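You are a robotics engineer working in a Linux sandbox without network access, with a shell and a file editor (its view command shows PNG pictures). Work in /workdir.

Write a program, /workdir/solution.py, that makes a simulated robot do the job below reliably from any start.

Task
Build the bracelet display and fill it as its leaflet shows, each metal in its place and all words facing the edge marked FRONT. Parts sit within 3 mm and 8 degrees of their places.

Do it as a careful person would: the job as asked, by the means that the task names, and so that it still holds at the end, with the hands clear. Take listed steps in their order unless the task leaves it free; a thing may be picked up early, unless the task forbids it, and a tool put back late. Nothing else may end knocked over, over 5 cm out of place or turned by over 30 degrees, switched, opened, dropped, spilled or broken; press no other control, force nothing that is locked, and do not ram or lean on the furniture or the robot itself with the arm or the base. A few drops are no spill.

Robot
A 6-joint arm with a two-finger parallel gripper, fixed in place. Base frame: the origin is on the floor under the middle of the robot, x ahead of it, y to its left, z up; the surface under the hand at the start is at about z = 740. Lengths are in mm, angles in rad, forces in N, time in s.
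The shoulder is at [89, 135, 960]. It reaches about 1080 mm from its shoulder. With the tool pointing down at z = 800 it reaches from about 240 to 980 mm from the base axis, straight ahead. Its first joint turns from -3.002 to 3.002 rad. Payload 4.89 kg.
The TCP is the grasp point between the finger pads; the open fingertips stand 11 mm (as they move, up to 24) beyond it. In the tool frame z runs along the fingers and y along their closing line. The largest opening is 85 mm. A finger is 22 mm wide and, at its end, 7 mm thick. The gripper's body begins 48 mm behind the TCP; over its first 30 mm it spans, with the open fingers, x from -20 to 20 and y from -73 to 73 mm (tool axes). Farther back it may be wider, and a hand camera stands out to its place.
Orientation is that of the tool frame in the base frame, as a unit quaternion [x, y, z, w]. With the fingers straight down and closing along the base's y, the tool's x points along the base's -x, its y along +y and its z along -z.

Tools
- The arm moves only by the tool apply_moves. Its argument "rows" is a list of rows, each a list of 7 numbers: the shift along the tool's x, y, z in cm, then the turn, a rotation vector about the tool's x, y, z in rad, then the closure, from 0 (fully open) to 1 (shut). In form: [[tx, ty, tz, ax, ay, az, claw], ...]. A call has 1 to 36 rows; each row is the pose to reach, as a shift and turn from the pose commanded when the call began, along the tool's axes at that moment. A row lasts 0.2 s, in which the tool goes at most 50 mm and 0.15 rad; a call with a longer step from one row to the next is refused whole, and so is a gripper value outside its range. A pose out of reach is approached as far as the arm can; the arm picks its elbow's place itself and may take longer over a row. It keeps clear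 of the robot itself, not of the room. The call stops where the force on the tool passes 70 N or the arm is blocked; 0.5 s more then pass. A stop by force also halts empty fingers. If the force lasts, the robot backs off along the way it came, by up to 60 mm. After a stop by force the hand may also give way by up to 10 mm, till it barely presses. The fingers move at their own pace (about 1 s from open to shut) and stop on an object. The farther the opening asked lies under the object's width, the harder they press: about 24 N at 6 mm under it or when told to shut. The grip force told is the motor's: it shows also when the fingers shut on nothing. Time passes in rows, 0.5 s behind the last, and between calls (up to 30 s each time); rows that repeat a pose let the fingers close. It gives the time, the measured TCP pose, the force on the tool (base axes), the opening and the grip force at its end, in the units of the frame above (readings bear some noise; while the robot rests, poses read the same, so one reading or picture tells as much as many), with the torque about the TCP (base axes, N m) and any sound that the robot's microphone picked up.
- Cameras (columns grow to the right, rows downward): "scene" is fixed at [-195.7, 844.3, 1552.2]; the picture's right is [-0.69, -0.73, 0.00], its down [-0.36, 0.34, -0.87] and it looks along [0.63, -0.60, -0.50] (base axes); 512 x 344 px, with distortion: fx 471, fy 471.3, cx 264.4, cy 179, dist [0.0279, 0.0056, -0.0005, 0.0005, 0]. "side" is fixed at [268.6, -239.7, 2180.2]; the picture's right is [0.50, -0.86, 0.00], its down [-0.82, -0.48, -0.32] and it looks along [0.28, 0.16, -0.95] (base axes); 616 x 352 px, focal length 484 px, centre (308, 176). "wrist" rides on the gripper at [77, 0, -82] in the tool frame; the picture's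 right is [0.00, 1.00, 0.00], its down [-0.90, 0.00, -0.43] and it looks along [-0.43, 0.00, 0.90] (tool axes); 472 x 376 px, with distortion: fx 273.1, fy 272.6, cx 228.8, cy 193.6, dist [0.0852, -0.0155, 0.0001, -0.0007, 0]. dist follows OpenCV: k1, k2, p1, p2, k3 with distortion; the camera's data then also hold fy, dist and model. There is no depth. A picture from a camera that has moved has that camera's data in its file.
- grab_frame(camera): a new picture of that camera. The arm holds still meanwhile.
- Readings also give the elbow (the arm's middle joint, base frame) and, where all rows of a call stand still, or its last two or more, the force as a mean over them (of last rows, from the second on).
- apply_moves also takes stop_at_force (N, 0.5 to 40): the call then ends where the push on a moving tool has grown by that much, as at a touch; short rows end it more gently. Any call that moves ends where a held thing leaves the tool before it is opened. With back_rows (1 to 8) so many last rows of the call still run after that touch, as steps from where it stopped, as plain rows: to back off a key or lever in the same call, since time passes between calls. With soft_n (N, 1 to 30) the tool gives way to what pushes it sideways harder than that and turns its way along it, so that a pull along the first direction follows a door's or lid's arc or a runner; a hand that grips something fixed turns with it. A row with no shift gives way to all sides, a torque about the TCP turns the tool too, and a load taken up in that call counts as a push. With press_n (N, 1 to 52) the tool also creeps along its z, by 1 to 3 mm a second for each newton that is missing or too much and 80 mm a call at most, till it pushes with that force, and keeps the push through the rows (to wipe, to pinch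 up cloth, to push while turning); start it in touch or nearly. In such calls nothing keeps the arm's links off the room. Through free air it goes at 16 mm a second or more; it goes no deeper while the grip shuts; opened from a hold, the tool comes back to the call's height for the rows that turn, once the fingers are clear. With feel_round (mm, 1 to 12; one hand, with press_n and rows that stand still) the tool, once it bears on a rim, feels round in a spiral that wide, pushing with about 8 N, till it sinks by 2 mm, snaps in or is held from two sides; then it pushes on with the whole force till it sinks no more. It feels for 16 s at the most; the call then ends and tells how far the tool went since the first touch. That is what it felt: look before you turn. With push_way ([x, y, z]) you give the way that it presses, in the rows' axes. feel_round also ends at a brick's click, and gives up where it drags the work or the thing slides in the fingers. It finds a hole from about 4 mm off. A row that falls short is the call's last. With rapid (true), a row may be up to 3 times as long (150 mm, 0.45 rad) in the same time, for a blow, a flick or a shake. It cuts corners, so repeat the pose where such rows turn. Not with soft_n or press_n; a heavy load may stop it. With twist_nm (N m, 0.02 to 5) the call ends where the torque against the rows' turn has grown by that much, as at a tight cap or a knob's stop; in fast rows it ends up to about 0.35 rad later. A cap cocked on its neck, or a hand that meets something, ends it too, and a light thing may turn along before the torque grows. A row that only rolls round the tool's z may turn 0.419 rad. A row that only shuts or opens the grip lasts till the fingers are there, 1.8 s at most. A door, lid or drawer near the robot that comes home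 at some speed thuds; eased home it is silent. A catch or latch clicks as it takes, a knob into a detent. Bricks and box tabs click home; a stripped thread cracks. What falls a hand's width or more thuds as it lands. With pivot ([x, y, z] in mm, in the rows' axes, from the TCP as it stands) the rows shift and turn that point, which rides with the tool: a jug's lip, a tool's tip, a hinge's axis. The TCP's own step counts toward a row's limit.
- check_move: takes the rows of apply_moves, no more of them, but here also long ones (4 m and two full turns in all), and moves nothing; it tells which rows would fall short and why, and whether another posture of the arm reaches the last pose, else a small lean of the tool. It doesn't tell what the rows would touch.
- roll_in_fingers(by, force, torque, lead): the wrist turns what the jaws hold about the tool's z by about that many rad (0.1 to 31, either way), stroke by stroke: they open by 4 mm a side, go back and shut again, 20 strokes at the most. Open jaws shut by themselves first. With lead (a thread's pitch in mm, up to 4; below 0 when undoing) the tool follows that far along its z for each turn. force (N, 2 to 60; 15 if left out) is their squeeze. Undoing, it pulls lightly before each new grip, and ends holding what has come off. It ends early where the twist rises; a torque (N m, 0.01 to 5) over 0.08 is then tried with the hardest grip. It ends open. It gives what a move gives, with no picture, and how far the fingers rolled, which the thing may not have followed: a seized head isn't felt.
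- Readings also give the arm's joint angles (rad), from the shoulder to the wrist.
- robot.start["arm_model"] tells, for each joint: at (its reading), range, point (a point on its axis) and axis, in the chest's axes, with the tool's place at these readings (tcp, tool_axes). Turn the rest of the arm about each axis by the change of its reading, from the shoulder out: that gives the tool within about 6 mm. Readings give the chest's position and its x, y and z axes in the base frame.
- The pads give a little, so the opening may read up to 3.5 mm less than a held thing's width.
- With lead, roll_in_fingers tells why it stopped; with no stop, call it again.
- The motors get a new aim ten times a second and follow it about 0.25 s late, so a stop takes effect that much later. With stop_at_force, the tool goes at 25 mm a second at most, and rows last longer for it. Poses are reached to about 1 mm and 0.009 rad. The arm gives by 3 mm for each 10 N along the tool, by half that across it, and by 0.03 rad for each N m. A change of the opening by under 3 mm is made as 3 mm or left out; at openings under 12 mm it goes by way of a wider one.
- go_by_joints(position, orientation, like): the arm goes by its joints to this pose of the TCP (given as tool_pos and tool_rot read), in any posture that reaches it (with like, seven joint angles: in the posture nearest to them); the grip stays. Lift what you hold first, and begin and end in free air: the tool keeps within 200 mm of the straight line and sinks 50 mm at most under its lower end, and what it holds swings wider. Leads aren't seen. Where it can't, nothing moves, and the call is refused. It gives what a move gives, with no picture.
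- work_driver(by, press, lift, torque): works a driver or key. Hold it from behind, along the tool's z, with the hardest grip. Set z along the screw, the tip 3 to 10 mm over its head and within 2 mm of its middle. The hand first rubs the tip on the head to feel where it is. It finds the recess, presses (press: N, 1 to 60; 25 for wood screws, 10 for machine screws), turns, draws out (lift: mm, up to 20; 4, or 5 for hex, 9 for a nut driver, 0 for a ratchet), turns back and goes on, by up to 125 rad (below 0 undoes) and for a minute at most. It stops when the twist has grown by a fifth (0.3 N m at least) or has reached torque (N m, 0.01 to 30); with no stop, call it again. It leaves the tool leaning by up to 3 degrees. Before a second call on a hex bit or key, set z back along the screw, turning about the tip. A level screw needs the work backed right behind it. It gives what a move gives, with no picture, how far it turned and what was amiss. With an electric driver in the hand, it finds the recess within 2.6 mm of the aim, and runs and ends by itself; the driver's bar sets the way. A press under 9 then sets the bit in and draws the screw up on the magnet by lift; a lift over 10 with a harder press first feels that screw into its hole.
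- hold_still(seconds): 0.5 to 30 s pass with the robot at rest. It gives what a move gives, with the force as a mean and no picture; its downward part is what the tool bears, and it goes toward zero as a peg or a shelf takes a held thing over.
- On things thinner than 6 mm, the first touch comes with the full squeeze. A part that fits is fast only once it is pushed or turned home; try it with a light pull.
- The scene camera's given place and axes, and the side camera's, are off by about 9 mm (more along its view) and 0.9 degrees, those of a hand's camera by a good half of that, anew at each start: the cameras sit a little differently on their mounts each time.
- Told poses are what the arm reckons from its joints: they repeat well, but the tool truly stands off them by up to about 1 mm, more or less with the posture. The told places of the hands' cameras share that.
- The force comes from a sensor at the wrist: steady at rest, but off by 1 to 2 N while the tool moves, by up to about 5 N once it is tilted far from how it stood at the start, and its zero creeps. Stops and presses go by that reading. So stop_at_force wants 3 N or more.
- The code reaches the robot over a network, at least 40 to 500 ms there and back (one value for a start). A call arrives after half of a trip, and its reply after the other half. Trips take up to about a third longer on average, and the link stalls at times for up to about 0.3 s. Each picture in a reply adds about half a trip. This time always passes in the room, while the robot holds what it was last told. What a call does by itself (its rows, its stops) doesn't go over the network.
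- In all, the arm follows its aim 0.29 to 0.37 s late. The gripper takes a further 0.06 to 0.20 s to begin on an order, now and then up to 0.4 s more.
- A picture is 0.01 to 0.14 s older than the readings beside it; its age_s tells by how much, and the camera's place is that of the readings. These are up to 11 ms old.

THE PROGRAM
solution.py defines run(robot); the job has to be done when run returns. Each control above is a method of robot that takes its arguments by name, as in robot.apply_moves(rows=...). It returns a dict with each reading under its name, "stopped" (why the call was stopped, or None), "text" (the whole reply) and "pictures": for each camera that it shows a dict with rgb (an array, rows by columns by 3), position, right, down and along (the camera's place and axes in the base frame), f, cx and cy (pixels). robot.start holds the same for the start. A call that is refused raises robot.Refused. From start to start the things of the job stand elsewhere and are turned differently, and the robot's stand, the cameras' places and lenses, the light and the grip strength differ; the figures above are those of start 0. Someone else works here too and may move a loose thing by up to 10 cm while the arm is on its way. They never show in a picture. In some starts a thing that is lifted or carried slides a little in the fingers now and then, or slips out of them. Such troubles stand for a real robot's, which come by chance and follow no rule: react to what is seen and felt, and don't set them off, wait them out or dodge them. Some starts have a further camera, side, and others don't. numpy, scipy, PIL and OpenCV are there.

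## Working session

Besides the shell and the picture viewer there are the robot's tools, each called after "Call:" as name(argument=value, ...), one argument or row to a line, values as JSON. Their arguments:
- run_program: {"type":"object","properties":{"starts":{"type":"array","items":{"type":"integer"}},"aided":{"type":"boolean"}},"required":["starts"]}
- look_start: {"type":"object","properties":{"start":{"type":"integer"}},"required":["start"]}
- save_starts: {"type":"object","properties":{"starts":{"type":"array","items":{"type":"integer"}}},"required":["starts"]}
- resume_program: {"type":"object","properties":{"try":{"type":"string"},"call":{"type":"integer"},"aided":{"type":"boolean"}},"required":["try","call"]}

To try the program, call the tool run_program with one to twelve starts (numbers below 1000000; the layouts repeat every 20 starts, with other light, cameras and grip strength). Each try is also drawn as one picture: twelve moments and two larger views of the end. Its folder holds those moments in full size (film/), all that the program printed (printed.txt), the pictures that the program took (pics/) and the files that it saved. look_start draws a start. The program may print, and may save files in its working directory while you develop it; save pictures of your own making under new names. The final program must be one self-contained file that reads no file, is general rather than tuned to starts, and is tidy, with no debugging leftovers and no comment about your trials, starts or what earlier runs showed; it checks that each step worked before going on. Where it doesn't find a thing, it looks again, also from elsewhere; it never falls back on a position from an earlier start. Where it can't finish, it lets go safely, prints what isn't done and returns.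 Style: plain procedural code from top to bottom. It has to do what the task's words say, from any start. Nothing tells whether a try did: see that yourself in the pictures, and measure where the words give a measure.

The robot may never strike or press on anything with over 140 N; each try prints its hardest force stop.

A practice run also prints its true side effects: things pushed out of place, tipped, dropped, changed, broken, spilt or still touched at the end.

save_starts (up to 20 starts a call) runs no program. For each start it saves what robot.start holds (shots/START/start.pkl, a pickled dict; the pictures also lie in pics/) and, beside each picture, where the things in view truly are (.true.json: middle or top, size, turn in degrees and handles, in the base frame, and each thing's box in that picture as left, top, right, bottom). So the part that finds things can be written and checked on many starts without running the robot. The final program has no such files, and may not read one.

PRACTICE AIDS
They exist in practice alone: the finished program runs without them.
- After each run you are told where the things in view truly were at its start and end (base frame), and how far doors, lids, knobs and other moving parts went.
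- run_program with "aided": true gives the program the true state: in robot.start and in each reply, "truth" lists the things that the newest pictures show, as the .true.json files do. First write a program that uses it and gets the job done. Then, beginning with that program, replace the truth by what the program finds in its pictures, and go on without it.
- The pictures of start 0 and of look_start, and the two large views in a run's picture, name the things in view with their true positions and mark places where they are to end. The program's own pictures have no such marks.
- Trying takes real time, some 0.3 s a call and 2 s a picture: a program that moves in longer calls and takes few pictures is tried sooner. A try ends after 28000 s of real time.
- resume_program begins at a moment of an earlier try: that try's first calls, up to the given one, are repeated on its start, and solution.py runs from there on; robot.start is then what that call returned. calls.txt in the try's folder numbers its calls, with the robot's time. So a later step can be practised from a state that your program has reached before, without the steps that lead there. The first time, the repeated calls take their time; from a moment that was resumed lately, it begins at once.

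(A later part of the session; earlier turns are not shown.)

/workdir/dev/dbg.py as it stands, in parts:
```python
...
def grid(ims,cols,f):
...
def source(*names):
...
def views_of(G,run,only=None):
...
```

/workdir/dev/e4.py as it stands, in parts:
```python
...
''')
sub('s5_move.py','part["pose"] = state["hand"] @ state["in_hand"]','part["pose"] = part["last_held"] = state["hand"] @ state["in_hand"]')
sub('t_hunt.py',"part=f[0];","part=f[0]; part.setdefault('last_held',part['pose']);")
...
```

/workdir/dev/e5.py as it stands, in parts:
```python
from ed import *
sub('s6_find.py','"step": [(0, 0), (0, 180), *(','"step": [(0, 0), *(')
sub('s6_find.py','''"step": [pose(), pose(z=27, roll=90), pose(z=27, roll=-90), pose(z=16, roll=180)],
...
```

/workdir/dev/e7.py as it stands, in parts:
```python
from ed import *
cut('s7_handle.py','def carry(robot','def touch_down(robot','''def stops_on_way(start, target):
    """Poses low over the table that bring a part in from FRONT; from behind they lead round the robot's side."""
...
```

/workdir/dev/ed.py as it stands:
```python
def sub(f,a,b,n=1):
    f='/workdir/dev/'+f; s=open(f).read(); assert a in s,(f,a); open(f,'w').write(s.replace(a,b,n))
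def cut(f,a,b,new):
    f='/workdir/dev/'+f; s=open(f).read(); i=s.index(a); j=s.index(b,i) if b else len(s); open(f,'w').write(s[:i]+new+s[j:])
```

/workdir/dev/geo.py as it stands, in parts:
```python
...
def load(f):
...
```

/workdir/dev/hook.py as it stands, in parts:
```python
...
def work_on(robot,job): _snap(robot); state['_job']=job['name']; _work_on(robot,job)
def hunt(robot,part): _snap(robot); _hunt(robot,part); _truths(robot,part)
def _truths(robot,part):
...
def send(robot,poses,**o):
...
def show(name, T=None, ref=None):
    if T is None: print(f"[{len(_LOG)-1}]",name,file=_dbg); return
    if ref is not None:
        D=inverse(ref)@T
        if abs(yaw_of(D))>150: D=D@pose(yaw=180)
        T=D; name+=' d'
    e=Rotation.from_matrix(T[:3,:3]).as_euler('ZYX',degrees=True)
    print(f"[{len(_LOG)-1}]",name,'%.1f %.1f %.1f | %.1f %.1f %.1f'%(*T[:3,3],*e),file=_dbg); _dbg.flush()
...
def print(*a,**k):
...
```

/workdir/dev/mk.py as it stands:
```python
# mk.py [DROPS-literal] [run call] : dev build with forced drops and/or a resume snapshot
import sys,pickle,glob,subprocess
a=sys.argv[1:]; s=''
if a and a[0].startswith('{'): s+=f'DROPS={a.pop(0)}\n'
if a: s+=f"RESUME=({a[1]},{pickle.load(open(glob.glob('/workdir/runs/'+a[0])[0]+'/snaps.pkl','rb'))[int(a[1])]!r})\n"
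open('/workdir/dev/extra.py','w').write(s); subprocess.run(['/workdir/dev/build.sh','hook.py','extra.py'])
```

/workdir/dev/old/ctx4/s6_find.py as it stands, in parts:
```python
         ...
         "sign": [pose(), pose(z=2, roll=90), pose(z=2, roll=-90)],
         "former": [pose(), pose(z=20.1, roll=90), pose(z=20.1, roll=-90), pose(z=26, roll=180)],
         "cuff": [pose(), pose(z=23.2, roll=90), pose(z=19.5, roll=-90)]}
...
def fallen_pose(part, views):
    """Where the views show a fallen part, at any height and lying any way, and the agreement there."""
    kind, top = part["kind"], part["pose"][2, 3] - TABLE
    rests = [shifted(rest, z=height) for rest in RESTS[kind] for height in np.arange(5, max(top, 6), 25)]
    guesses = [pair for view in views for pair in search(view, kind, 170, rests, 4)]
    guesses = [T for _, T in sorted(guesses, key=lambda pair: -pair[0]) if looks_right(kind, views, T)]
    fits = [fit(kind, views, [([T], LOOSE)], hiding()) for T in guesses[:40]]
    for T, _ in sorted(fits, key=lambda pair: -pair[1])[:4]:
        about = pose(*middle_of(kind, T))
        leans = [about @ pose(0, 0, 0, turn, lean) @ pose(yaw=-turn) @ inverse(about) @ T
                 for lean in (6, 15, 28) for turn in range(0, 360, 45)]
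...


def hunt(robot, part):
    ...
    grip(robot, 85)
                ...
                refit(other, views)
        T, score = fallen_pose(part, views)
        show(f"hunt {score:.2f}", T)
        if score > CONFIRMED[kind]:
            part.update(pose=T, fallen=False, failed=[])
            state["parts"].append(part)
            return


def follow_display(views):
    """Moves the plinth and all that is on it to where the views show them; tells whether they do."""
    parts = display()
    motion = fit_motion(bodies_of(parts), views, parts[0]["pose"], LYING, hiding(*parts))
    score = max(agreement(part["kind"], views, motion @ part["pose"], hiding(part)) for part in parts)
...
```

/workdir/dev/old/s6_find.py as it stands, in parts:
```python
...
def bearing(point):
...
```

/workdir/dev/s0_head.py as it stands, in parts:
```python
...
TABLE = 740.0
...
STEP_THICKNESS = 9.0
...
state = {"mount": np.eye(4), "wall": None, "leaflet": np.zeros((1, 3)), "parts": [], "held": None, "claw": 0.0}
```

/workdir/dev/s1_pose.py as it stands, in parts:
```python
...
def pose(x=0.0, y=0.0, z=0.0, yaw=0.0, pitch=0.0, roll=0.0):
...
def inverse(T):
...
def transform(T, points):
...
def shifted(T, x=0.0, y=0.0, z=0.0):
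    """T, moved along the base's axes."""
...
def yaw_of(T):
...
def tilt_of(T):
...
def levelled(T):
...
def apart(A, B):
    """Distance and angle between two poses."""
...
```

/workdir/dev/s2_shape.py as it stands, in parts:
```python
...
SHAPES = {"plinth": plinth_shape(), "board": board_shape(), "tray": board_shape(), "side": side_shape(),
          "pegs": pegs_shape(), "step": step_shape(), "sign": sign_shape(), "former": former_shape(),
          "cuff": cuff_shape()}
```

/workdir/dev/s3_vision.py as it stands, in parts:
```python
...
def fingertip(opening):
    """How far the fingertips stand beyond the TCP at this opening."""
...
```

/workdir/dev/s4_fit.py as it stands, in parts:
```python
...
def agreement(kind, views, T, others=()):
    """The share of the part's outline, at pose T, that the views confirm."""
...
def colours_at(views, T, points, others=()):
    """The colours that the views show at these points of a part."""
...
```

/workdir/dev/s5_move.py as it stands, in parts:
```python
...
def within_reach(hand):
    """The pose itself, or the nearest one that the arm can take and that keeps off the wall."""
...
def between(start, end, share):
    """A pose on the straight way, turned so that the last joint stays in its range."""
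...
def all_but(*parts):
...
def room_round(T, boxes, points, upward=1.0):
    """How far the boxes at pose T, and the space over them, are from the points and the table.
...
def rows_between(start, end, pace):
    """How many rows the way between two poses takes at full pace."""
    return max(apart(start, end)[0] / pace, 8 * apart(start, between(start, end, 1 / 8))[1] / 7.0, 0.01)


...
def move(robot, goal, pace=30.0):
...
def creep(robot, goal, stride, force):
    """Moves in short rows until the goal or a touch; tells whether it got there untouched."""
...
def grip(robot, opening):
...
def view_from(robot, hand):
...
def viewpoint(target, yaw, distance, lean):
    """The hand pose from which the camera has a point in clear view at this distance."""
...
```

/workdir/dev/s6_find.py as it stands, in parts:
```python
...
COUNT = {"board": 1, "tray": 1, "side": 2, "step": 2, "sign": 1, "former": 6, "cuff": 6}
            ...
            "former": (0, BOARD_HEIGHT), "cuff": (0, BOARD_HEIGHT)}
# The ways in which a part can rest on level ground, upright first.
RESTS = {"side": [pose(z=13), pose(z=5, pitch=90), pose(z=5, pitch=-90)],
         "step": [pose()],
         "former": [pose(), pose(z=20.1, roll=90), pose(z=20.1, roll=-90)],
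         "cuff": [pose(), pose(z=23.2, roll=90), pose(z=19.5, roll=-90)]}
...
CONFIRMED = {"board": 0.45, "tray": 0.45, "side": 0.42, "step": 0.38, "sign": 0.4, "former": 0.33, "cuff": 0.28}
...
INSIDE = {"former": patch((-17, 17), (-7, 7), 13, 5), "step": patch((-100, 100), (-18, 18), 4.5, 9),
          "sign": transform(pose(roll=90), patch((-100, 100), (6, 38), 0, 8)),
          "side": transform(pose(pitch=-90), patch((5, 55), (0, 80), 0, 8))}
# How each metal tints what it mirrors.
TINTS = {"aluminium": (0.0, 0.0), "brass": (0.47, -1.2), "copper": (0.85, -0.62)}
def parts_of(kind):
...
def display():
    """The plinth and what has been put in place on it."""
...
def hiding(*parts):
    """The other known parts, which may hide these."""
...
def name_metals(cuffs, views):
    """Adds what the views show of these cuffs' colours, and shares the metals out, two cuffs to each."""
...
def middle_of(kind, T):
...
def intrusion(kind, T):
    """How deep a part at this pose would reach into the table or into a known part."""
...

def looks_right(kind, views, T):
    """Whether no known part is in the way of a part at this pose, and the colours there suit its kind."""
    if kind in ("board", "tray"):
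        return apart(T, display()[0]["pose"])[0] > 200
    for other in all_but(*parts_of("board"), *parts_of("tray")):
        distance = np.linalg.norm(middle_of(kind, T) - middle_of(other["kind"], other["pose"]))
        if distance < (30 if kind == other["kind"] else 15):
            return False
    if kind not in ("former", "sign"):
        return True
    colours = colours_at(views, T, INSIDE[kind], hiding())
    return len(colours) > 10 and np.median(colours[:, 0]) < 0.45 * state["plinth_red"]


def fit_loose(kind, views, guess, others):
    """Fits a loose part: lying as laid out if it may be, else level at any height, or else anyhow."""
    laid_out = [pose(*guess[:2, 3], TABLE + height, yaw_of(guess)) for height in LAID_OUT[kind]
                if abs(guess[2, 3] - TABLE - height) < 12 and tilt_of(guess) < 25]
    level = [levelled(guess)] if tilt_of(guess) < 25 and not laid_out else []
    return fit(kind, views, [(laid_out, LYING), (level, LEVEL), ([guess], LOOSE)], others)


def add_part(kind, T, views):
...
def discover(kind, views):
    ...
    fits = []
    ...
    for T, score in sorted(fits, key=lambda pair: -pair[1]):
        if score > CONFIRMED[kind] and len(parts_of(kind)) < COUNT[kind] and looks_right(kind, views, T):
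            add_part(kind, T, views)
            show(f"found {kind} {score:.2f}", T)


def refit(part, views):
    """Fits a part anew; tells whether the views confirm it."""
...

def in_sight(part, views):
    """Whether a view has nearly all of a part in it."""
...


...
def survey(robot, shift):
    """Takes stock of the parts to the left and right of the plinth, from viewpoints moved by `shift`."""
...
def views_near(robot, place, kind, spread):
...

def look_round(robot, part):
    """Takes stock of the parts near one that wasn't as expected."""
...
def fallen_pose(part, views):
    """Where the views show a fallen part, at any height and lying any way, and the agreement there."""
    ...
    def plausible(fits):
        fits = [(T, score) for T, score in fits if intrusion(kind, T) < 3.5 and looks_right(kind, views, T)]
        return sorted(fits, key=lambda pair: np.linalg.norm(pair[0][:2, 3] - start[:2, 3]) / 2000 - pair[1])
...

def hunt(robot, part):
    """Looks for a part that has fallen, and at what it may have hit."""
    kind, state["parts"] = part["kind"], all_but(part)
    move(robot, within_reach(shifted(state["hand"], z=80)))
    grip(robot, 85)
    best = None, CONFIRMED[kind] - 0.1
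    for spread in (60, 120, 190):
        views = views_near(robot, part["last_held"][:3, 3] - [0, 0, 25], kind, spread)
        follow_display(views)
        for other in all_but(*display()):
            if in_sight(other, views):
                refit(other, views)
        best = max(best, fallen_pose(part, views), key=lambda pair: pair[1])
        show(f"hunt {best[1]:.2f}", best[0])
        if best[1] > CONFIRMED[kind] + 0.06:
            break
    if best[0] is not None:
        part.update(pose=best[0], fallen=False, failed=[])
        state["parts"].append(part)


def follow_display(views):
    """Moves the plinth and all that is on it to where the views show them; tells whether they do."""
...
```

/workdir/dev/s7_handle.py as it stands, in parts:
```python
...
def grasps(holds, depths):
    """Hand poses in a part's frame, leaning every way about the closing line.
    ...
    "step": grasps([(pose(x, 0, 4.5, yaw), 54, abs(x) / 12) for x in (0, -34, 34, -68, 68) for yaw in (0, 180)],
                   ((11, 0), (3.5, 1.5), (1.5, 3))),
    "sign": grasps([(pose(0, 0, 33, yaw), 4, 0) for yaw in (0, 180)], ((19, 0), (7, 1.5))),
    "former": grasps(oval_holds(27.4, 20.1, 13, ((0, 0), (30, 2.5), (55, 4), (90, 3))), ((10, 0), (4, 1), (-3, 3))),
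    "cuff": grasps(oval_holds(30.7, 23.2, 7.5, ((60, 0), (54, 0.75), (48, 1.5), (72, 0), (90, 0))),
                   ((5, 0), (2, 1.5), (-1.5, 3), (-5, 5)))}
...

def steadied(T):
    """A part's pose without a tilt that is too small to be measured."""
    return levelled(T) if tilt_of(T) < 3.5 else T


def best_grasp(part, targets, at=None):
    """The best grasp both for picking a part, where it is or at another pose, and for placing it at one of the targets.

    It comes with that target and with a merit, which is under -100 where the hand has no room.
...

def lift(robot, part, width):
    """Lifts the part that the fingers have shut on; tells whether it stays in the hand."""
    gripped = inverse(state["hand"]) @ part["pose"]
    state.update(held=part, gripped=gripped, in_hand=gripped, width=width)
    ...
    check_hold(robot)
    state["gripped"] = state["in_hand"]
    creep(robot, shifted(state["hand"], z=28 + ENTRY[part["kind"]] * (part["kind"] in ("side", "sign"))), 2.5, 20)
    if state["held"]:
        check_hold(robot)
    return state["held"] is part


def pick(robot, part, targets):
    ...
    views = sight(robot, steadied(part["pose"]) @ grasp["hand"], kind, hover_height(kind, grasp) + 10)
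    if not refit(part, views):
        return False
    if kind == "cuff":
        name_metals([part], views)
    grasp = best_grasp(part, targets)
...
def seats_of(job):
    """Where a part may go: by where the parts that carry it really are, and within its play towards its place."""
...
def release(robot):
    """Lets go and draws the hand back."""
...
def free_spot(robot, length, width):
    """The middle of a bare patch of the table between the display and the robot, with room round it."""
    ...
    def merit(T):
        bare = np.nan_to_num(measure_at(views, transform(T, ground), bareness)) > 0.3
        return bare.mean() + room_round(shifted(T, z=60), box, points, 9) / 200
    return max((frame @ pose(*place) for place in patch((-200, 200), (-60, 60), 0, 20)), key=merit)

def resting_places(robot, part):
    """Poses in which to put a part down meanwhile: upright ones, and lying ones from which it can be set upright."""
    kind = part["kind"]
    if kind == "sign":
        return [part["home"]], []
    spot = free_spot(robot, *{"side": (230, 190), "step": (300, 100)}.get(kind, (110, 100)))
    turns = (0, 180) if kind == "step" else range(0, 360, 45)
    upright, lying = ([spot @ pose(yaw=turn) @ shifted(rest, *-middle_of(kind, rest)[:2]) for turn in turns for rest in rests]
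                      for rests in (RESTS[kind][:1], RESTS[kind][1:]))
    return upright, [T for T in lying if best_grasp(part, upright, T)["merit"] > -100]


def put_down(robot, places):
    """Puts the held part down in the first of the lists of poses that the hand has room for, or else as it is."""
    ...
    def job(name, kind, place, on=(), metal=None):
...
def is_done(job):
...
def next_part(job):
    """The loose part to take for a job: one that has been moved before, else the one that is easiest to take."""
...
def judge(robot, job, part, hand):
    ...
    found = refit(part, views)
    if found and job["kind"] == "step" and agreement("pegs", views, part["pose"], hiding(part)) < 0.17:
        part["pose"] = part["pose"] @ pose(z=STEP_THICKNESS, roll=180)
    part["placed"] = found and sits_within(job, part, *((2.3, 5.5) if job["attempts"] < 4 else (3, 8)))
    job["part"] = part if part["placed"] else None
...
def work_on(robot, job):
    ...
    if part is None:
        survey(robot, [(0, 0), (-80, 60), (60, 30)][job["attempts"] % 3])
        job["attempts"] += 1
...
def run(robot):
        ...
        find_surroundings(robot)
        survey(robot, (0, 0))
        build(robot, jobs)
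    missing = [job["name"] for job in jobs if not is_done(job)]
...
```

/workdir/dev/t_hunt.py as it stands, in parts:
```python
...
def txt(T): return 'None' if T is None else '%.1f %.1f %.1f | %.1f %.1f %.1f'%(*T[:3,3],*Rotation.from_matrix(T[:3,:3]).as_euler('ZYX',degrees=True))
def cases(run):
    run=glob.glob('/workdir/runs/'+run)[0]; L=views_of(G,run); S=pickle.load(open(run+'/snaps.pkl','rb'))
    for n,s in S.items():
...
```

```bash
cd /workdir/dev; cat > e8.py <<'EOF'
from ed import *
cut('s6_find.py','def looks_right(kind','def fit_loose','''def looks_right(kind, views, T):
    """Whether a part can lie at this pose, and the colours there suit its kind."""
    if kind in ("board", "tray"):
        return apart(T, display()[0]["pose"])[0] > 200
    middle, twins = middle_of(kind, T), [middle_of(kind, other["pose"]) for other in parts_of(kind)]
    if (intrusion(kind, T) > 4 or cdist([middle[:2]], state["leaflet"][:, :2]).min() < 10
            or any(np.linalg.norm(middle - twin) < 12 for twin in twins)):
        return False
    if kind not in ("former", "sign"):
        return True
    colours = colours_at(views, T, INSIDE[kind], hiding())
    return len(colours) > 10 and np.median(colours[:, 0]) < 0.45 * state["plinth_red"]


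def stands_apart(kind, T):
    """Whether no known part has its middle at, over or under that of a part at this pose."""
    return kind in ("board", "tray") or all(
        np.hypot(*(middle_of(kind, T) - middle_of(other["kind"], other["pose"]))[:2]) > (30 if kind == other["kind"] else 22)
        for other in all_but(*parts_of("board"), *parts_of("tray")))


''')
sub('s6_find.py','''        if score > CONFIRMED[kind] and len(parts_of(kind)) < COUNT[kind] and looks_right(kind, views, T):
''','''        if (score > CONFIRMED[kind] and len(parts_of(kind)) < COUNT[kind]
                and stands_apart(kind, T) and looks_right(kind, views, T)):
''')
sub('s6_find.py','if intrusion(kind, T) < 3.5 and looks_right(kind, views, T)]','if looks_right(kind, views, T)]')
sub('s6_find.py','''def look_round(robot''','''def views_from_behind(robot):
    """Views of the back of the plinth that reach under the upper step."""
    plinth = display()[0]["pose"]
    return [view_from(robot, viewpoint(transform(plinth, [x, 40, 25]), yaw_of(plinth) - 90, 240, lean))
            for x, lean in ((50, 10), (50, 35), (-50, 35), (-50, 10))]


def look_round(robot''')
cut('s6_find.py','def hunt(robot','def follow_display','''def hunt(robot, part):
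    """Looks for a part that has fallen, and at what it may have hit: near by, behind the display, and farther off."""
    kind, place, state["parts"] = part["kind"], part["last_held"][:3, 3] - [0, 0, 25], all_but(part)
    move(robot, within_reach(shifted(state["hand"], z=80)))
    grip(robot, 85)
    best = None, CONFIRMED[kind] - 0.1
    for spread in (60, None, 120, 190):
        views = views_near(robot, place, kind, spread) if spread else views_from_behind(robot)
        follow_display(views)
        for other in all_but(*display()):
            if in_sight(other, views):
                refit(other, views)
        best = max(best, fallen_pose(part, views), key=lambda pair: pair[1])
        show(f"hunt {best[1]:.2f}", best[0])
        if best[1] > CONFIRMED[kind] + 0.15:
            break
    if best[0] is not None:
        part.update(pose=best[0], fallen=False, failed=[])
        state["parts"].append(part)


''')
sub('s6_find.py','''         "former": [pose(), pose(z=20.1, roll=90), pose(z=20.1, roll=-90)],''','''         "former": [pose(), pose(z=20.1, roll=90), pose(z=20.1, roll=-90), pose(z=26, roll=180)],''')
sub('s5_move.py','[1] / 7.0, 0.01)','[1] / 6.0, 0.01)')
sub('s7_handle.py','''def lift(robot''','''def is_covered(part):
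    """Whether a step of the display hangs over a part."""
    own = transform(part["pose"], SHAPES[part["kind"]]["points"])
    return any(cdist(own[:, :2], transform(step["pose"], SHAPES["step"]["points"])[:, :2]).min() < 6
               for step in display() if step["kind"] == "step" and step["pose"][2, 3] > own[:, 2].max() - 3)


def draw_out(robot, part):
    """Draws the held part out from under a step, towards the side from which the hand came."""
    plinth = display()[0]["pose"]
    way = plinth[:3, 1] * np.sign(transform(inverse(plinth) @ state["hand"], [0, 0, 200])[1] - 22.5)
    for rise in (4, 1, 1, 1, 0, 0, 0, 0):
        if not (state["held"] and is_covered(part) and creep(robot, shifted(state["hand"], *10 * way[:2], rise), 2.0, 10)):
            break


def lift(robot''')
sub('s7_handle.py','''    state["gripped"] = state["in_hand"]
''','''    state["gripped"] = state["in_hand"]
    draw_out(robot, part)
''')
sub('s7_handle.py','''    if not refit(part, views):
        return False
    if kind == "cuff":''','''    if not refit(part, views):
        part["fallen"] = part["handled"]
        return False
    if kind == "cuff":''')
sub('s7_handle.py','''        return bare.mean() + room_round(shifted(T, z=60), box, points, 9) / 200''','''        room = room_round(shifted(T, z=60), box, points, 9)
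        return bare.mean() + min(room, 10) / 10 + room / 200 - apart(frame, T)[0] / 2000''')
cut('s7_handle.py','def resting_places(robot','def put_down(robot','''def resting_places(robot, part):
    """Poses in which to put a part down meanwhile: upright, lying so that it can be set upright, and lying anyhow."""
    kind = part["kind"]
    if kind == "sign":
        return [[part["home"]]]
    spot = free_spot(robot, *{"side": (230, 190), "step": (300, 100)}.get(kind, (110, 100)))
    turns = (0, 180) if kind == "step" else range(0, 360, 45)
    upright, lying = ([spot @ pose(yaw=turn) @ shifted(rest, *-middle_of(kind, rest)[:2]) for turn in turns for rest in rests]
                      for rests in (RESTS[kind][:1], RESTS[kind][1:]))
    return [upright, [T for T in lying if best_grasp(part, upright, T)["merit"] > -100], lying]


''')
sub('s7_handle.py','''        survey(robot, [(0, 0), (-80, 60), (60, 30)][job["attempts"] % 3])''','''        survey(robot, SURVEY_SHIFTS[job["attempts"] % 3])''')
sub('s7_handle.py','''        survey(robot, (0, 0))
''','''        for shift in SURVEY_SHIFTS:
            if any(len(parts_of(job["kind"])) < COUNT[job["kind"]] for job in jobs):
                survey(robot, shift)
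''')
sub('s6_find.py','''# How each metal''','''# How the viewpoints are moved from one survey of the table to the next.
SURVEY_SHIFTS = ((0, 0), (-80, 60), (60, 30))
# How each metal''')
sub('hook.py',"    e=Rotation.from_matrix(T[:3,:3])","    import warnings; warnings.simplefilter('ignore')\n    e=Rotation.from_matrix(T[:3,:3])")
EOF
python3 e8.py; grep -n '"leaflet"' s*.py; python3 mk.py '{2:(0,80),3:(0,140),10:(0,70),11:(0,130),12:(0,70),13:(0,130),14:(0,70),15:(0,130)}'
cat t_stock.py
```

```text
s0_head.py:21:state = {"mount": np.eye(4), "wall": None, "leaflet": np.zeros((1, 3)), "parts": [], "held": None, "claw": 0.0}
s5_move.py:93:    return np.vstack([state["leaflet"], *clouds])
s6_find.py:111:    if (intrusion(kind, T) > 4 or cdist([middle[:2]], state["leaflet"][:, :2]).min() < 10
s6_find.py:226:        state["leaflet"] = transform(card @ pose(roll=59), patch((-220, 220), (0, 330), 0, 12))
1754 ../solution.py
# replays the survey of old runs (views 7-9 tray, 10-15 small parts): t_stock.py runs...
from dbg import *
import time,re
G=source('s0_head','s1_pose','s2_shape','s3_vision','s4_fit','s5_move','s6_find','s7_handle'); globals().update({k:v for k,v in G.items() if not k.startswith('__')})
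out=[]
G['show']=lambda n,T=None,r=None: out.append((n,T))
cal=pickle.load(open('cal.pkl','rb'))
for run in sum((sorted(glob.glob('/workdir/runs/'+r)) for r in sys.argv[1:]),[]):
    L=views_of(G,run); s=int(run.split('start')[1])%20; st=L[7]['state']; t0=time.time()
    P=st['parts'][0]['pose']; state.update(parts=[],mount=st['mount'],held=None,opening=85); add_part('plinth',P,[]); state['parts'][0]['placed']=True; out.clear()
    state["plinth_red"] = np.median(colours_at(L[:7], P, patch((-90, 90), (-70, 70), PLINTH_HEIGHT, 20))[:, 0])
    M=views_of(G,glob.glob(f'/workdir/runs/01[34]_start{s}')[0]); F=state['table']=pose(*P[:3,3],bearing(P[:,3]))
    state['table_tint']=np.median(tint_of(colours_at(M[:7],F,patch((-220,-150),(-120,120),0,10))),0)
    state['wall']=border(M[8:9],F@pose(y=-570),bareness,400,80,180)[1]
    state['leaflet']=transform(border(M[7:9],F@pose(220,yaw=-90),brightness,410,130,110)[1]@pose(roll=59), patch((-220, 220), (0, 330), 0, 12))
    take_stock(L[10:16],('board','former','cuff')); take_stock(L[7:10],('tray','side','step','sign'))
    print(run[-12:],' '.join(n[6:] for n,T in out if n.startswith('found')),round(time.time()-t0))
    print(out[-1][0])
    J=leaflet(); o=[]; t0=time.time()
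    for k in ('side','step','sign','former','cuff'):
        j=[x for x in J if x['kind']==k][0]
        for p in parts_of(k):
            g=best_grasp(p,alike(k,P@j['place'])); o.append(f"{k[:2]} m{g['merit']:.0f} r{g['room']:.0f} l{tilt_of(steadied(p['pose'])@g['hand']):.0f}/{tilt_of(g['hand']):.0f}")
    print('  ',' | '.join(o),round(time.time()-t0,1))
    for line in open(run+'/trace.txt'):
        if 'passed' in line or 'blocked' in line: print('   ',line[:200]); break
```

Call:
run_program(
  starts=[9,11,16,12],
  aided=true,
)

```text
start 9: the program ran to its end; ended at 910 s after 497 calls; force stops 0; side effects: none; picture: runs/022_start9/film.png
truly, at the start (base frame, mm): display plinth middle [522.0, 498.0, 749.0], turned -52.0 degrees; stepped side middle [354.0, 796.0, 815.0], turned 53.0 degrees; cuff former middle [707.0, 375.0, 761.0], turned -45.0 degrees; aluminium wide cuff middle [583.0, 145.0, 747.0], turned -103.0 degrees; stepped side middle [380.0, 829.0, 815.0], turned 53.0 degrees; cuff former middle [771.0, 311.0, 761.0], turned -45.0 degrees; brass wide cuff middle [670.0, 211.0, 755.0], turned -45.0 degrees; cuff former middle [849.0, 232.0, 761.0], turned -112.0 degrees; cuff former middle [943.0, 305.0, 758.0], turned 132.0 degrees; display step middle [286.0, 707.0, 766.0], turned -37.0 degrees; cuff former middle [757.0, 424.0, 761.0], turned -45.0 degrees; copper wide cuff middle [783.0, 196.0, 755.0], turned -45.0 degrees; display step middle [238.0, 643.0, 766.0], turned -37.0 degrees; cuff former middle [855.0, 354.0, 761.0], turned -105.0 degrees; aluminium wide cuff middle [656.0, 324.0, 755.0], turned -45.0 degrees; brass wide cuff middle [720.0, 260.0, 755.0], turned -45.0 degrees
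truly, at the end (base frame, mm): display plinth middle [522.0, 498.0, 749.0], turned -52.0 degrees; stepped side middle [591.0, 409.0, 809.0], turned -52.0 degrees; cuff former middle [707.0, 375.0, 761.0], turned -45.0 degrees; aluminium wide cuff middle [583.0, 145.0, 747.0], turned -103.0 degrees; stepped side middle [452.0, 587.0, 809.0], turned -52.0 degrees; cuff former middle [771.0, 311.0, 761.0], turned -45.0 degrees; brass wide cuff middle [670.0, 211.0, 755.0], turned -45.0 degrees; cuff former middle [849.0, 232.0, 761.0], turned -112.0 degrees; cuff former middle [943.0, 305.0, 758.0], turned 132.0 degrees; display step middle [286.0, 707.0, 766.0], turned -38.0 degrees; cuff former middle [757.0, 424.0, 761.0], turned -45.0 degrees; copper wide cuff middle [783.0, 196.0, 755.0], turned -45.0 degrees; display step middle [476.0, 462.0, 784.0], turned -52.0 degrees; cuff former middle [855.0, 354.0, 761.0], turned -105.0 degrees; aluminium wide cuff middle [656.0, 324.0, 755.0], turned -45.0 degrees; brass wide cuff middle [720.0, 260.0, 755.0], turned -45.0 degrees
Not done: lower step; upper step; left former of the lower step; middle former of the lower step; right former of the lo
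cpu 227

start 11: the program ran to its end; ended at 841 s after 447 calls; force stops 0; side effects: none; picture: runs/022_start11/film.png
truly, at the start (base frame, mm): display plinth middle [575.0, 361.0, 749.0], turned 43.0 degrees; stepped side middle [406.0, 675.0, 815.0], turned 45.0 degrees; cuff former middle [721.0, 294.0, 761.0], turned -11.0 degrees; aluminium wide cuff middle [638.0, 34.0, 747.0], turned 25.0 degrees; stepped side middle [436.0, 705.0, 815.0], turned 45.0 degrees; cuff former middle [806.0, 205.0, 761.0], turned -45.0 degrees; brass wide cuff middle [706.0, 104.0, 755.0], turned -45.0 degrees; cuff former middle [870.0, 141.0, 761.0], turned -45.0 degrees; cuff former middle [928.0, 220.0, 761.0], turned -112.0 degrees; display step middle [327.0, 596.0, 766.0], turned -45.0 degrees; cuff former middle [795.0, 346.0, 761.0], turned 137.0 degrees; copper wide cuff middle [847.0, 66.0, 755.0], turned -114.0 degrees; display step middle [270.0, 539.0, 766.0], turned -45.0 degrees; cuff former middle [871.0, 274.0, 761.0], turned -75.0 degrees; aluminium wide cuff middle [639.0, 210.0, 755.0], turned 121.0 degrees; brass wide cuff middle [738.0, 151.0, 755.0], turned 135.0 degrees
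truly, at the end (base frame, mm): display plinth middle [575.0, 361.0, 749.0], turned 43.0 degrees; stepped side middle [658.0, 438.0, 809.0], turned 43.0 degrees; cuff former middle [750.0, 271.0, 761.0], turned 2.0 degrees; aluminium wide cuff middle [638.0, 34.0, 747.0], turned 25.0 degrees; stepped side middle [492.0, 284.0, 809.0], turned 43.0 degrees; cuff former middle [806.0, 205.0, 761.0], turned -45.0 degrees; brass wide cuff middle [706.0, 104.0, 755.0], turned -45.0 degrees; cuff former middle [870.0, 141.0, 761.0], turned -45.0 degrees; cuff former middle [928.0, 220.0, 761.0], turned -112.0 degrees; display step middle [327.0, 596.0, 766.0], turned -45.0 degrees; cuff former middle [795.0, 346.0, 761.0], turned 137.0 degrees; copper wide cuff middle [847.0, 66.0, 755.0], turned -114.0 degrees; display step middle [652.0, 271.0, 762.0], turned -137.0 degrees; cuff former middle [871.0, 274.0, 761.0], turned -75.0 degrees; aluminium wide cuff middle [639.0, 210.0, 759.0], turned 128.0 degrees; brass wide cuff middle [738.0, 151.0, 755.0], turned 135.0 degrees
Not done: lower step; upper step; left former of the lower step; middle former of the lower step; right former of the lo
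cpu 303

start 16: the program ran to its end; ended at 846 s after 415 calls; force stops 0; side effects: none; picture: runs/022_start16/film.png
truly, at the start (base frame, mm): display plinth middle [520.0, 416.0, 749.0], turned -130.0 degrees; stepped side middle [389.0, 688.0, 815.0], turned 48.0 degrees; cuff former middle [723.0, 296.0, 761.0], turned -45.0 degrees; aluminium wide cuff middle [547.0, 184.0, 752.0], turned -155.0 degrees; stepped side middle [417.0, 719.0, 815.0], turned 48.0 degrees; cuff former middle [771.0, 240.0, 761.0], turned -45.0 degrees; brass wide cuff middle [670.0, 140.0, 755.0], turned -45.0 degrees; cuff former middle [834.0, 177.0, 761.0], turned -45.0 degrees; cuff former middle [922.0, 231.0, 761.0], turned -80.0 degrees; display step middle [314.0, 605.0, 766.0], turned -42.0 degrees; cuff former middle [740.0, 377.0, 761.0], turned -34.0 degrees; copper wide cuff middle [783.0, 126.0, 755.0], turned -45.0 degrees; display step middle [261.0, 545.0, 766.0], turned -42.0 degrees; cuff former middle [829.0, 346.0, 759.0], turned 66.0 degrees; aluminium wide cuff middle [656.0, 253.0, 755.0], turned -45.0 degrees; brass wide cuff middle [720.0, 189.0, 755.0], turned -45.0 degrees
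truly, at the end (base frame, mm): display plinth middle [520.0, 416.0, 749.0], turned -130.0 degrees; stepped side middle [447.0, 329.0, 809.0], turned -130.0 degrees; cuff former middle [723.0, 296.0, 761.0], turned -45.0 degrees; aluminium wide cuff middle [547.0, 184.0, 752.0], turned -155.0 degrees; stepped side middle [593.0, 502.0, 809.0], turned -130.0 degrees; cuff former middle [771.0, 240.0, 761.0], turned -45.0 degrees; brass wide cuff middle [670.0, 140.0, 755.0], turned -45.0 degrees; cuff former middle [834.0, 177.0, 761.0], turned -45.0 degrees; cuff former middle [922.0, 231.0, 761.0], turned -80.0 degrees; display step middle [314.0, 605.0, 766.0], turned -42.0 degrees; cuff former middle [740.0, 377.0, 761.0], turned -34.0 degrees; copper wide cuff middle [783.0, 126.0, 755.0], turned -45.0 degrees; display step middle [431.0, 500.0, 761.0], turned -129.0 degrees; cuff former middle [829.0, 346.0, 759.0], turned 66.0 degrees; aluminium wide cuff middle [656.0, 253.0, 755.0], turned -45.0 degrees; brass wide cuff middle [720.0, 189.0, 755.0], turned -45.0 degrees
Not done: lower step; upper step; left former of the lower step; middle former of the lower step; right former of the lo
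cpu 175

start 12: the program ran to its end; ended at 784 s after 438 calls; force stops 0; side effects: none; picture: runs/022_start12/film.png
truly, at the start (base frame, mm): display plinth middle [522.0, 420.0, 749.0], turned -35.0 degrees; stepped side middle [338.0, 734.0, 815.0], turned 54.0 degrees; cuff former middle [707.0, 304.0, 761.0], turned -45.0 degrees; aluminium wide cuff middle [607.0, 203.0, 755.0], turned -45.0 degrees; stepped side middle [362.0, 768.0, 815.0], turned 54.0 degrees; cuff former middle [771.0, 240.0, 761.0], turned -45.0 degrees; brass wide cuff middle [490.0, 190.0, 747.0], turned 72.0 degrees; cuff former middle [747.0, 13.0, 759.0], turned -151.0 degrees; cuff former middle [915.0, 255.0, 759.0], turned 9.0 degrees; display step middle [273.0, 643.0, 766.0], turned -36.0 degrees; cuff former middle [757.0, 353.0, 761.0], turned -45.0 degrees; copper wide cuff middle [783.0, 126.0, 755.0], turned -45.0 degrees; display step middle [226.0, 578.0, 766.0], turned -36.0 degrees; cuff former middle [882.0, 145.0, 759.0], turned -12.0 degrees; aluminium wide cuff middle [656.0, 253.0, 755.0], turned -45.0 degrees; brass wide cuff middle [720.0, 189.0, 755.0], turned -45.0 degrees
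truly, at the end (base frame, mm): display plinth middle [521.0, 420.0, 749.0], turned -36.0 degrees; stepped side middle [613.0, 354.0, 809.0], turned -36.0 degrees; cuff former middle [707.0, 304.0, 761.0], turned -45.0 degrees; aluminium wide cuff middle [607.0, 203.0, 755.0], turned -45.0 degrees; stepped side middle [430.0, 486.0, 809.0], turned -36.0 degrees; cuff former middle [771.0, 240.0, 761.0], turned -45.0 degrees; brass wide cuff middle [490.0, 190.0, 747.0], turned 72.0 degrees; cuff former middle [747.0, 13.0, 759.0], turned -151.0 degrees; cuff former middle [915.0, 255.0, 759.0], turned 9.0 degrees; display step middle [273.0, 643.0, 766.0], turned -36.0 degrees; cuff former middle [757.0, 353.0, 761.0], turned -45.0 degrees; copper wide cuff middle [783.0, 126.0, 755.0], turned -45.0 degrees; display step middle [453.0, 321.0, 758.0], turned 144.0 degrees; cuff former middle [882.0, 145.0, 759.0], turned -12.0 degrees; aluminium wide cuff middle [656.0, 253.0, 755.0], turned -45.0 degrees; brass wide cuff middle [720.0, 189.0, 755.0], turned -45.0 degrees
Not done: lower step; upper step; left former of the lower step; middle former of the lower step; right former of the lo
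cpu 171
```

```bash
cd /workdir/dev; N=14 python3 rep.py '022*' | cut -c1-150; python3 - <<'EOF'
from dbg import *
G=source('s0_head','s1_pose')
for s in (9,11,16,12):
    L=views_of(G,f'/workdir/runs/022_start{s}',[]); last=None
    for e in L[30:]:
        t=[(x['centre'],x['yaw'],x['tilt']) for x in e['truth'] if x['name']=='display step' and x['centre'][2]!=766]
        if t!=last and e['state']['held'] is None: print(s,e['i'],t); last=t
ims=[cv2.imread(sorted(glob.glob(f'/workdir/runs/022_start{s}/film/*'))[-1]) for s in (9,11,16,12)]
grid(ims,2,'../pics/a.png')
EOF
```

```text
022_start9 Not done: lower step; upper step; left f cpu 227 | max mm 0.9 deg 0.3 | retries {'lower': 12}
     25 right side: down 0 0 True slide -0.0 d 0.6 0.4 11.1 | -0.0 0.1 -0.2
     46 lower: hold 0.38 53.8 0.5 -0.2 -6.5 | -0.1 -0.0 -0.0
     46 lower: TEST drop step 8 d d -0.0 0.6 30.0 | -0.3 0.2 0.2
     50 lower: hunt 0.49 408.9 406.5 750.0 | 137.6 0.7 17.5
     54 lower: hunt 0.49 408.9 406.5 750.0 | 137.6 0.7 17.5
     58 lower: hunt 0.49 408.9 406.5 750.0 | 137.6 0.7 17.5
     62 lower: hunt 0.49 408.9 406.5 750.0 | 137.6 0.7 17.5
     62 lower: truth near [410. 408. 758.]: {'centre': [410.0, 407.0, 750.0], 'yaw': 138.0, 'tilt': 162}
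     76 lower: placed False d 0.3 0.3 9.0 | -0.0 -0.0 -180.0
022_start11 Not done: lower step; upper step; left f cpu 303 | max mm 0.7 deg 0.6 | retries {'lower': 12}
     45 lower: TEST drop step 51 d d -0.2 -9.0 29.5 | 0.3 0.3 0.0
     49 lower: hunt 0.46 654.6 267.3 754.4 | 42.8 -0.1 -33.3
     53 lower: hunt 0.46 654.6 267.3 754.4 | 42.8 -0.1 -33.3
     57 lower: hunt 0.46 654.6 267.3 754.4 | 42.8 -0.1 -33.3
     61 lower: hunt 0.46 654.6 267.3 754.4 | 42.8 -0.1 -33.3
     61 lower: truth near [652. 271. 761.]: {'centre': [652.0, 271.0, 762.0], 'yaw': -137.0, 'tilt': 33}
022_start12 Not done: lower step; upper step; left f cpu 171 | max mm 0.5 deg 0.1 | retries {'lower': 12}
     25 right side: down 0 0 True slide 0.0 d 0.3 -0.7 10.5 | -0.1 0.2 0.4
     46 lower: TEST drop step 30 d d -0.2 0.1 29.6 | -0.1 -0.1 -0.1
     50 lower: hunt 0.56 454.2 323.2 749.2 | 144.0 0.2 -20.2
     50 lower: truth near [453. 321. 757.]: {'centre': [453.0, 321.0, 758.0], 'yaw': 144.0, 'tilt': 21}
022_start16 Not done: lower step; upper step; left f cpu 175 | max mm 0.8 deg 0.2 | retries {'lower': 12}
     25 right side: hold 0.60 9.9 -0.1 -0.1 -6.1 | 0.1 -0.0 0.0
     45 lower: TEST drop step 37 d d 0.3 -8.9 33.5 | 0.1 0.0 -0.1
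     49 lower: hunt 0.56 428.2 502.8 754.3 | 50.9 -0.0 31.8
     49 lower: truth near [431. 500. 761.]: {'centre': [431.0, 500.0, 761.0], 'yaw': -129.0, 'tilt': 30}
9 30 []
9 47 [([410.0, 407.0, 750.0], 138.0, 162)]
9 75 [([476.0, 462.0, 784.0], -52.0, 180)]
11 30 []
11 46 [([652.0, 271.0, 762.0], -137.0, 33)]
16 30 []
16 46 [([431.0, 500.0, 761.0], -129.0, 30)]
12 30 []
12 47 [([453.0, 321.0, 758.0], 144.0, 21)]
```

View /workdir/pics/a.png

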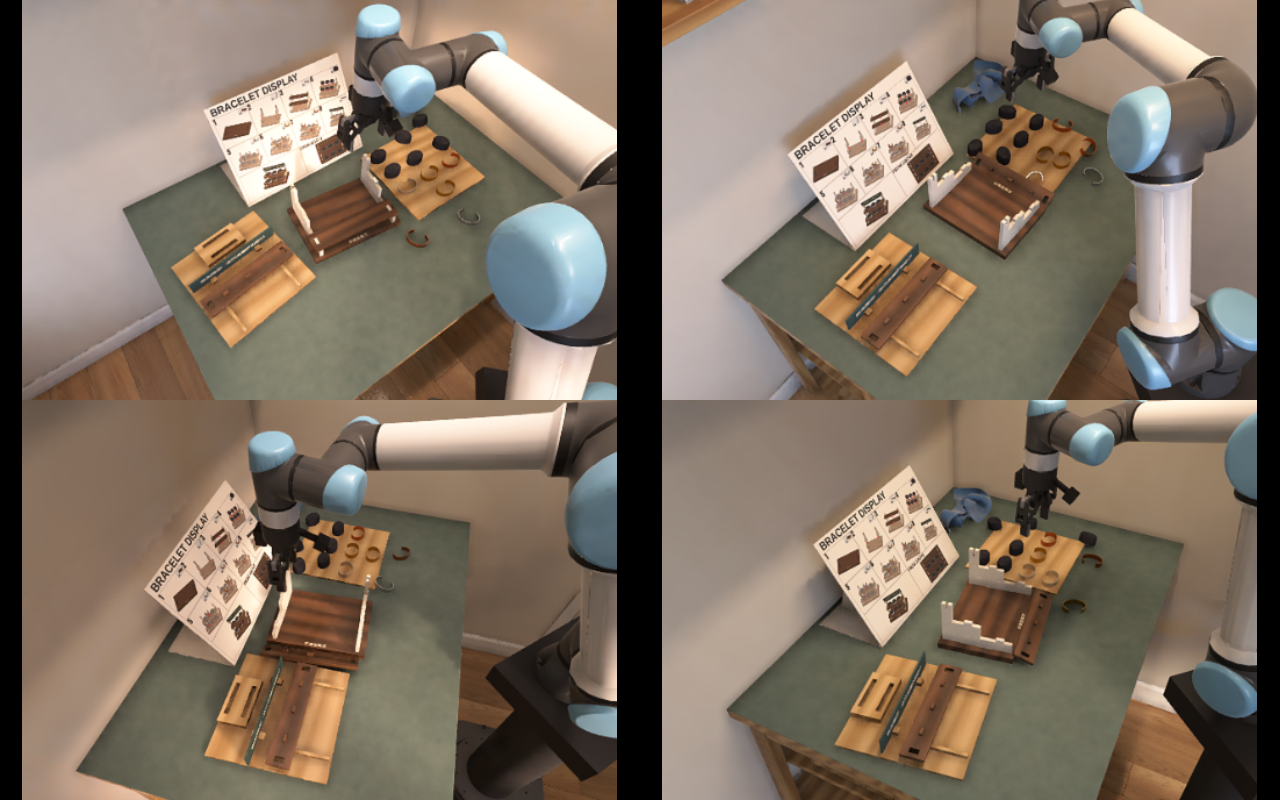

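```bash
cd /workdir/dev; cat > e9.py <<'EOF'
from ed import *
sub('s7_handle.py','''                   ((11, 0), (3.5, 1.5), (1.5, 3))),
''','''                   ((11, 0), (3.5, 1.5), (1.5, 3)))
    + grasps([(pose(x, 0, 4.5, yaw), 54, 12) for x in (-98, 98) for yaw in (0, 180)], ((8, 0), (2, 2)))
    + grasps([(pose(0, y, 12.5, yaw), 16.2, 9 + abs(y) / 3) for y in (0, -7, 7) for yaw in (90, -90)], ((2.2, 0), (-2, 3))),
''')
cut('s7_handle.py','def steadied(T)','def best_grasp','''def steadied(T):
    """A part's pose as the jaws will set it: without a slight tilt, or, upside down, without rocking on its pegs."""
    if tilt_of(T) > 158:
        return levelled(T @ pose(roll=180)) @ pose(roll=180)
    return levelled(T) if tilt_of(T) < 3.5 else T


''')
sub('s7_handle.py','''gripped = inverse(state["hand"]) @ part["pose"]''','''gripped = inverse(state["hand"]) @ steadied(part["pose"])''')
sub('s6_find.py','''def in_sight(part''','''def tell_way_up(part, views):
    """Sets a step's pose by whether the views show its pegs."""
    part["pose"] = max(part["pose"], part["pose"] @ pose(z=STEP_THICKNESS, roll=180),
                       key=lambda T: agreement("pegs", views, T, hiding(part)) + 0.17 * (tilt_of(T) > 120))
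    show(f"  way up {tilt_of(part['pose']):.0f} {agreement('pegs', views, part['pose'], hiding(part)):.2f}")


def in_sight(part''')
sub('s7_handle.py','''    if found and job["kind"] == "step" and agreement("pegs", views, part["pose"], hiding(part)) < 0.17:
        part["pose"] = part["pose"] @ pose(z=STEP_THICKNESS, roll=180)
''','''    if found and job["kind"] == "step":
        tell_way_up(part, views)
''')
sub('s7_handle.py','''    if kind == "cuff":
        name_metals([part], views)
''','''    if kind == "cuff":
        name_metals([part], views)
    if kind == "step" and part["handled"]:
        tell_way_up(part, views)
''')
sub('s6_find.py','''        best = max(best, fallen_pose(part, views), key=lambda pair: pair[1])
        show(f"hunt {best[1]:.2f}", best[0])
        if best[1] > CONFIRMED[kind] + 0.15:
            break
    if best[0] is not None:
        part.update(pose=best[0], fallen=False, failed=[])
        state["parts"].append(part)
''','''        T, score = fallen_pose(part, views)
        if score > best:
            best = score
            part.update(pose=T, fallen=False, failed=[])
            if kind == "step":
                tell_way_up(part, views)
        show(f"hunt {best:.2f}", part["pose"])
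        if best > CONFIRMED[kind] + 0.15:
            break
    if not part["fallen"]:
        state["parts"].append(part)
''')
sub('s6_find.py','best = None, CONFIRMED[kind] - 0.1','best = CONFIRMED[kind] - 0.1')
sub('s6_find.py','''         "step": [pose()],''','''         "step": [pose(), pose(z=118.6, pitch=-68), pose(z=16, roll=180)],''')
sub('s6_find.py','''# The ways in which a part can rest on level ground, upright first.''','''# The ways in which a part can be put down on level ground, upright first. A step is laid flat from its end.''')
sub('s7_handle.py','''"step": (300, 100)}''','''"step": (400, 90)}''')
sub('s7_handle.py','''    if state["held"]:
        release(robot)


# ---''','''    if state["held"] and state["held"]["kind"] == "step" and abs(state["held"]["pose"][2, 0]) > 0.8:
        lay_flat(robot)
    if state["held"]:
        release(robot)


# ---''')
sub('s7_handle.py','''def put_down(robot''','''def lay_flat(robot):
    """Lowers a step that stands on one end along the arc about that end; it swivels between the pads meanwhile."""
    start, pads = state["hand"], pose(z=10 - fingertip(state["opening"]))
    foot = min(transform(state["held"]["pose"], [[-128, 0, 0], [128, 0, 0]]), key=lambda end: end[2])
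    arm = (start @ pads)[:3, 3] - foot
    length, rise = np.linalg.norm(arm), np.degrees(np.arctan2(arm[2], np.hypot(*arm[:2])))
    poses = []
    for share in np.linspace(0, 1, 37)[1:]:
        place = (pose(*foot, bearing(arm), -3.5 - (rise - 3.5) * (1 - share)) @ pose(length))[:3, 3]
        hand = between(start, levelled(start), share)
        poses.append(shifted(hand, *(place - (hand @ pads)[:3, 3])))
    send(robot, poses, stop_at_force=25)
    if state["held"]:
        state["held"]["pose"] = state["held"]["last_held"] = pose(*foot[:2], TABLE, bearing(arm)) @ pose(128)


def put_down(robot''')
EOF
python3 e9.py; grep -n "snap" ../runs/022_start{9,11,12,16}/dbg.txt | awk -F: '{print $1,$3}' | awk '{c[$1]++; if(c[$1]>=3&&c[$1]<=5) print}'; cat > t_g.py <<'EOF'
# t_g.py RUN snap : grasp options for the handled loose part at a snapshot
from t_hunt import *
import time
run=glob.glob('/workdir/runs/'+sys.argv[1])[0]; st,jobs=pickle.loads(pickle.load(open(run+'/snaps.pkl','rb'))[int(sys.argv[2])]); state.update(st)
job=next(j for j in jobs if not is_done(j)); part=next_part(job); print(job['name'],txt(part['pose']),'in display',txt(inverse(display()[0]['pose'])@part['pose']))
if len(sys.argv)>3: part['pose']=eval(sys.argv[3])
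def rep(n,g): print(n,'merit %.1f room %.1f'%(g['merit'],g['room']),'w',g.get('width'),txt(g.get('hand')),'lean',g.get('hand') is not None and (round(tilt_of(steadied(part['pose'])@g['hand'])),round(tilt_of(g['target']@g['hand']))))
t=time.time(); rep('seat',best_grasp(part,seats_of(job)))
G['free_spot']=lambda r,l,w: state['table']@pose(-220,40,yaw=90)
for i,P in enumerate(resting_places(None,part)): rep(f'rest{i} n={len(P)}',best_grasp(part,P))
print(round(time.time()-t,1),'s')
EOF
```

```text
../runs/022_start9/dbg.txt [38] snap 170
../runs/022_start9/dbg.txt [46] snap 209
../runs/022_start9/dbg.txt [66] snap 276
../runs/022_start11/dbg.txt [37] snap 155
../runs/022_start11/dbg.txt [45] snap 195
../runs/022_start11/dbg.txt [65] snap 260
../runs/022_start12/dbg.txt [38] snap 166
../runs/022_start12/dbg.txt [46] snap 207
../runs/022_start12/dbg.txt [54] snap 238
../runs/022_start16/dbg.txt [37] snap 158
../runs/022_start16/dbg.txt [45] snap 195
../runs/022_start16/dbg.txt [53] snap 226
```

```bash
cd /workdir/dev; python3 t_g.py 022_start11 260; python3 t_g.py 022_start12 238; python3 t_g.py 022_start16 226; python3 t_g.py 022_start9 276 "pose(410,407,755.5,138,0,-162)"; python3 t_g.py 022_start9 276 "state['table']@pose(-220,40,16,90,0,180)"
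```

```text
lower step 654.6 267.3 754.4 | 42.8 -0.1 -33.3 in display -4.8 -123.0 14.4 | 0.2 -0.2 -33.2
seat merit -6.8 room 10.0 w 16.2 0.0 0.0 34.8 | 90.0 0.0 0.0 lean (33, 0)
rest0 n=2 merit -6.8 room 10.0 w 16.2 0.0 0.0 34.8 | 90.0 0.0 0.0 lean (33, 0)
rest1 n=2 merit -129.4 room -11.5 w 54 2.5 0.0 23.2 | 0.0 7.5 0.0 lean (34, 61)
rest2 n=4 merit -129.4 room -11.5 w 54 2.5 0.0 23.2 | 0.0 7.5 0.0 lean (34, 61)
3.7 s
lower step 454.2 323.2 749.2 | 144.0 0.2 -20.2 in display 1.7 -117.3 9.5 | 179.9 0.2 -20.2
seat merit -3.5 room 1.1 w 54 0.0 0.0 23.4 | 0.0 0.0 0.0 lean (20, 0)
rest0 n=2 merit -3.5 room 1.1 w 54 0.0 0.0 23.4 | 0.0 0.0 0.0 lean (20, 0)
rest1 n=2 merit -120.0 room -3.1 w 54 2.5 0.0 23.2 | 0.0 7.5 0.0 lean (22, 61)
rest2 n=4 merit -120.0 room -3.1 w 54 2.5 0.0 23.2 | 0.0 7.5 0.0 lean (22, 61)
3.1 s
lower step 428.2 502.8 754.3 | 50.9 -0.0 31.8 in display -5.7 -127.3 14.4 | -178.9 0.0 31.9
seat merit -6.7 room 13.8 w 16.2 0.0 0.0 34.8 | 90.0 0.0 0.0 lean (32, 0)
rest0 n=2 merit -6.7 room 13.8 w 16.2 0.0 0.0 34.8 | 90.0 0.0 0.0 lean (32, 0)
rest1 n=2 merit -127.3 room -9.5 w 54 2.5 0.0 23.2 | 0.0 7.5 0.0 lean (33, 61)
rest2 n=4 merit -127.3 room -9.5 w 54 2.5 0.0 23.2 | 0.0 7.5 0.0 lean (33, 61)
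4.4 s
lower step 408.9 406.5 750.0 | 137.6 0.7 17.5 in display 2.2 -144.9 10.3 | -170.5 0.7 17.5
seat merit -999.0 room -100.0 w None None lean False
rest0 n=2 merit -999.0 room -100.0 w None None lean False
rest1 n=2 merit -17.9 room 1.3 w 54 15.0 -0.0 -7.0 | -0.0 -52.5 180.0 lean (52, 59)
rest2 n=4 merit 2.9 room 2.9 w 54 -0.0 0.0 -4.9 | 180.0 0.0 180.0 lean (0, 0)
0.4 s
lower step 408.9 406.5 750.0 | 137.6 0.7 17.5 in display 2.2 -144.9 10.3 | -170.5 0.7 17.5
seat merit -999.0 room -100.0 w None None lean False
rest0 n=2 merit -999.0 room -100.0 w None None lean False
rest1 n=2 merit -13.7 room 4.7 w 54 16.3 -0.0 -4.9 | -0.0 -60.0 180.0 lean (60, 52)
rest2 n=4 merit 5.0 room 6.1 w 54 -0.0 0.0 -4.9 | 180.0 0.0 180.0 lean (0, 0)
0.3 s
```

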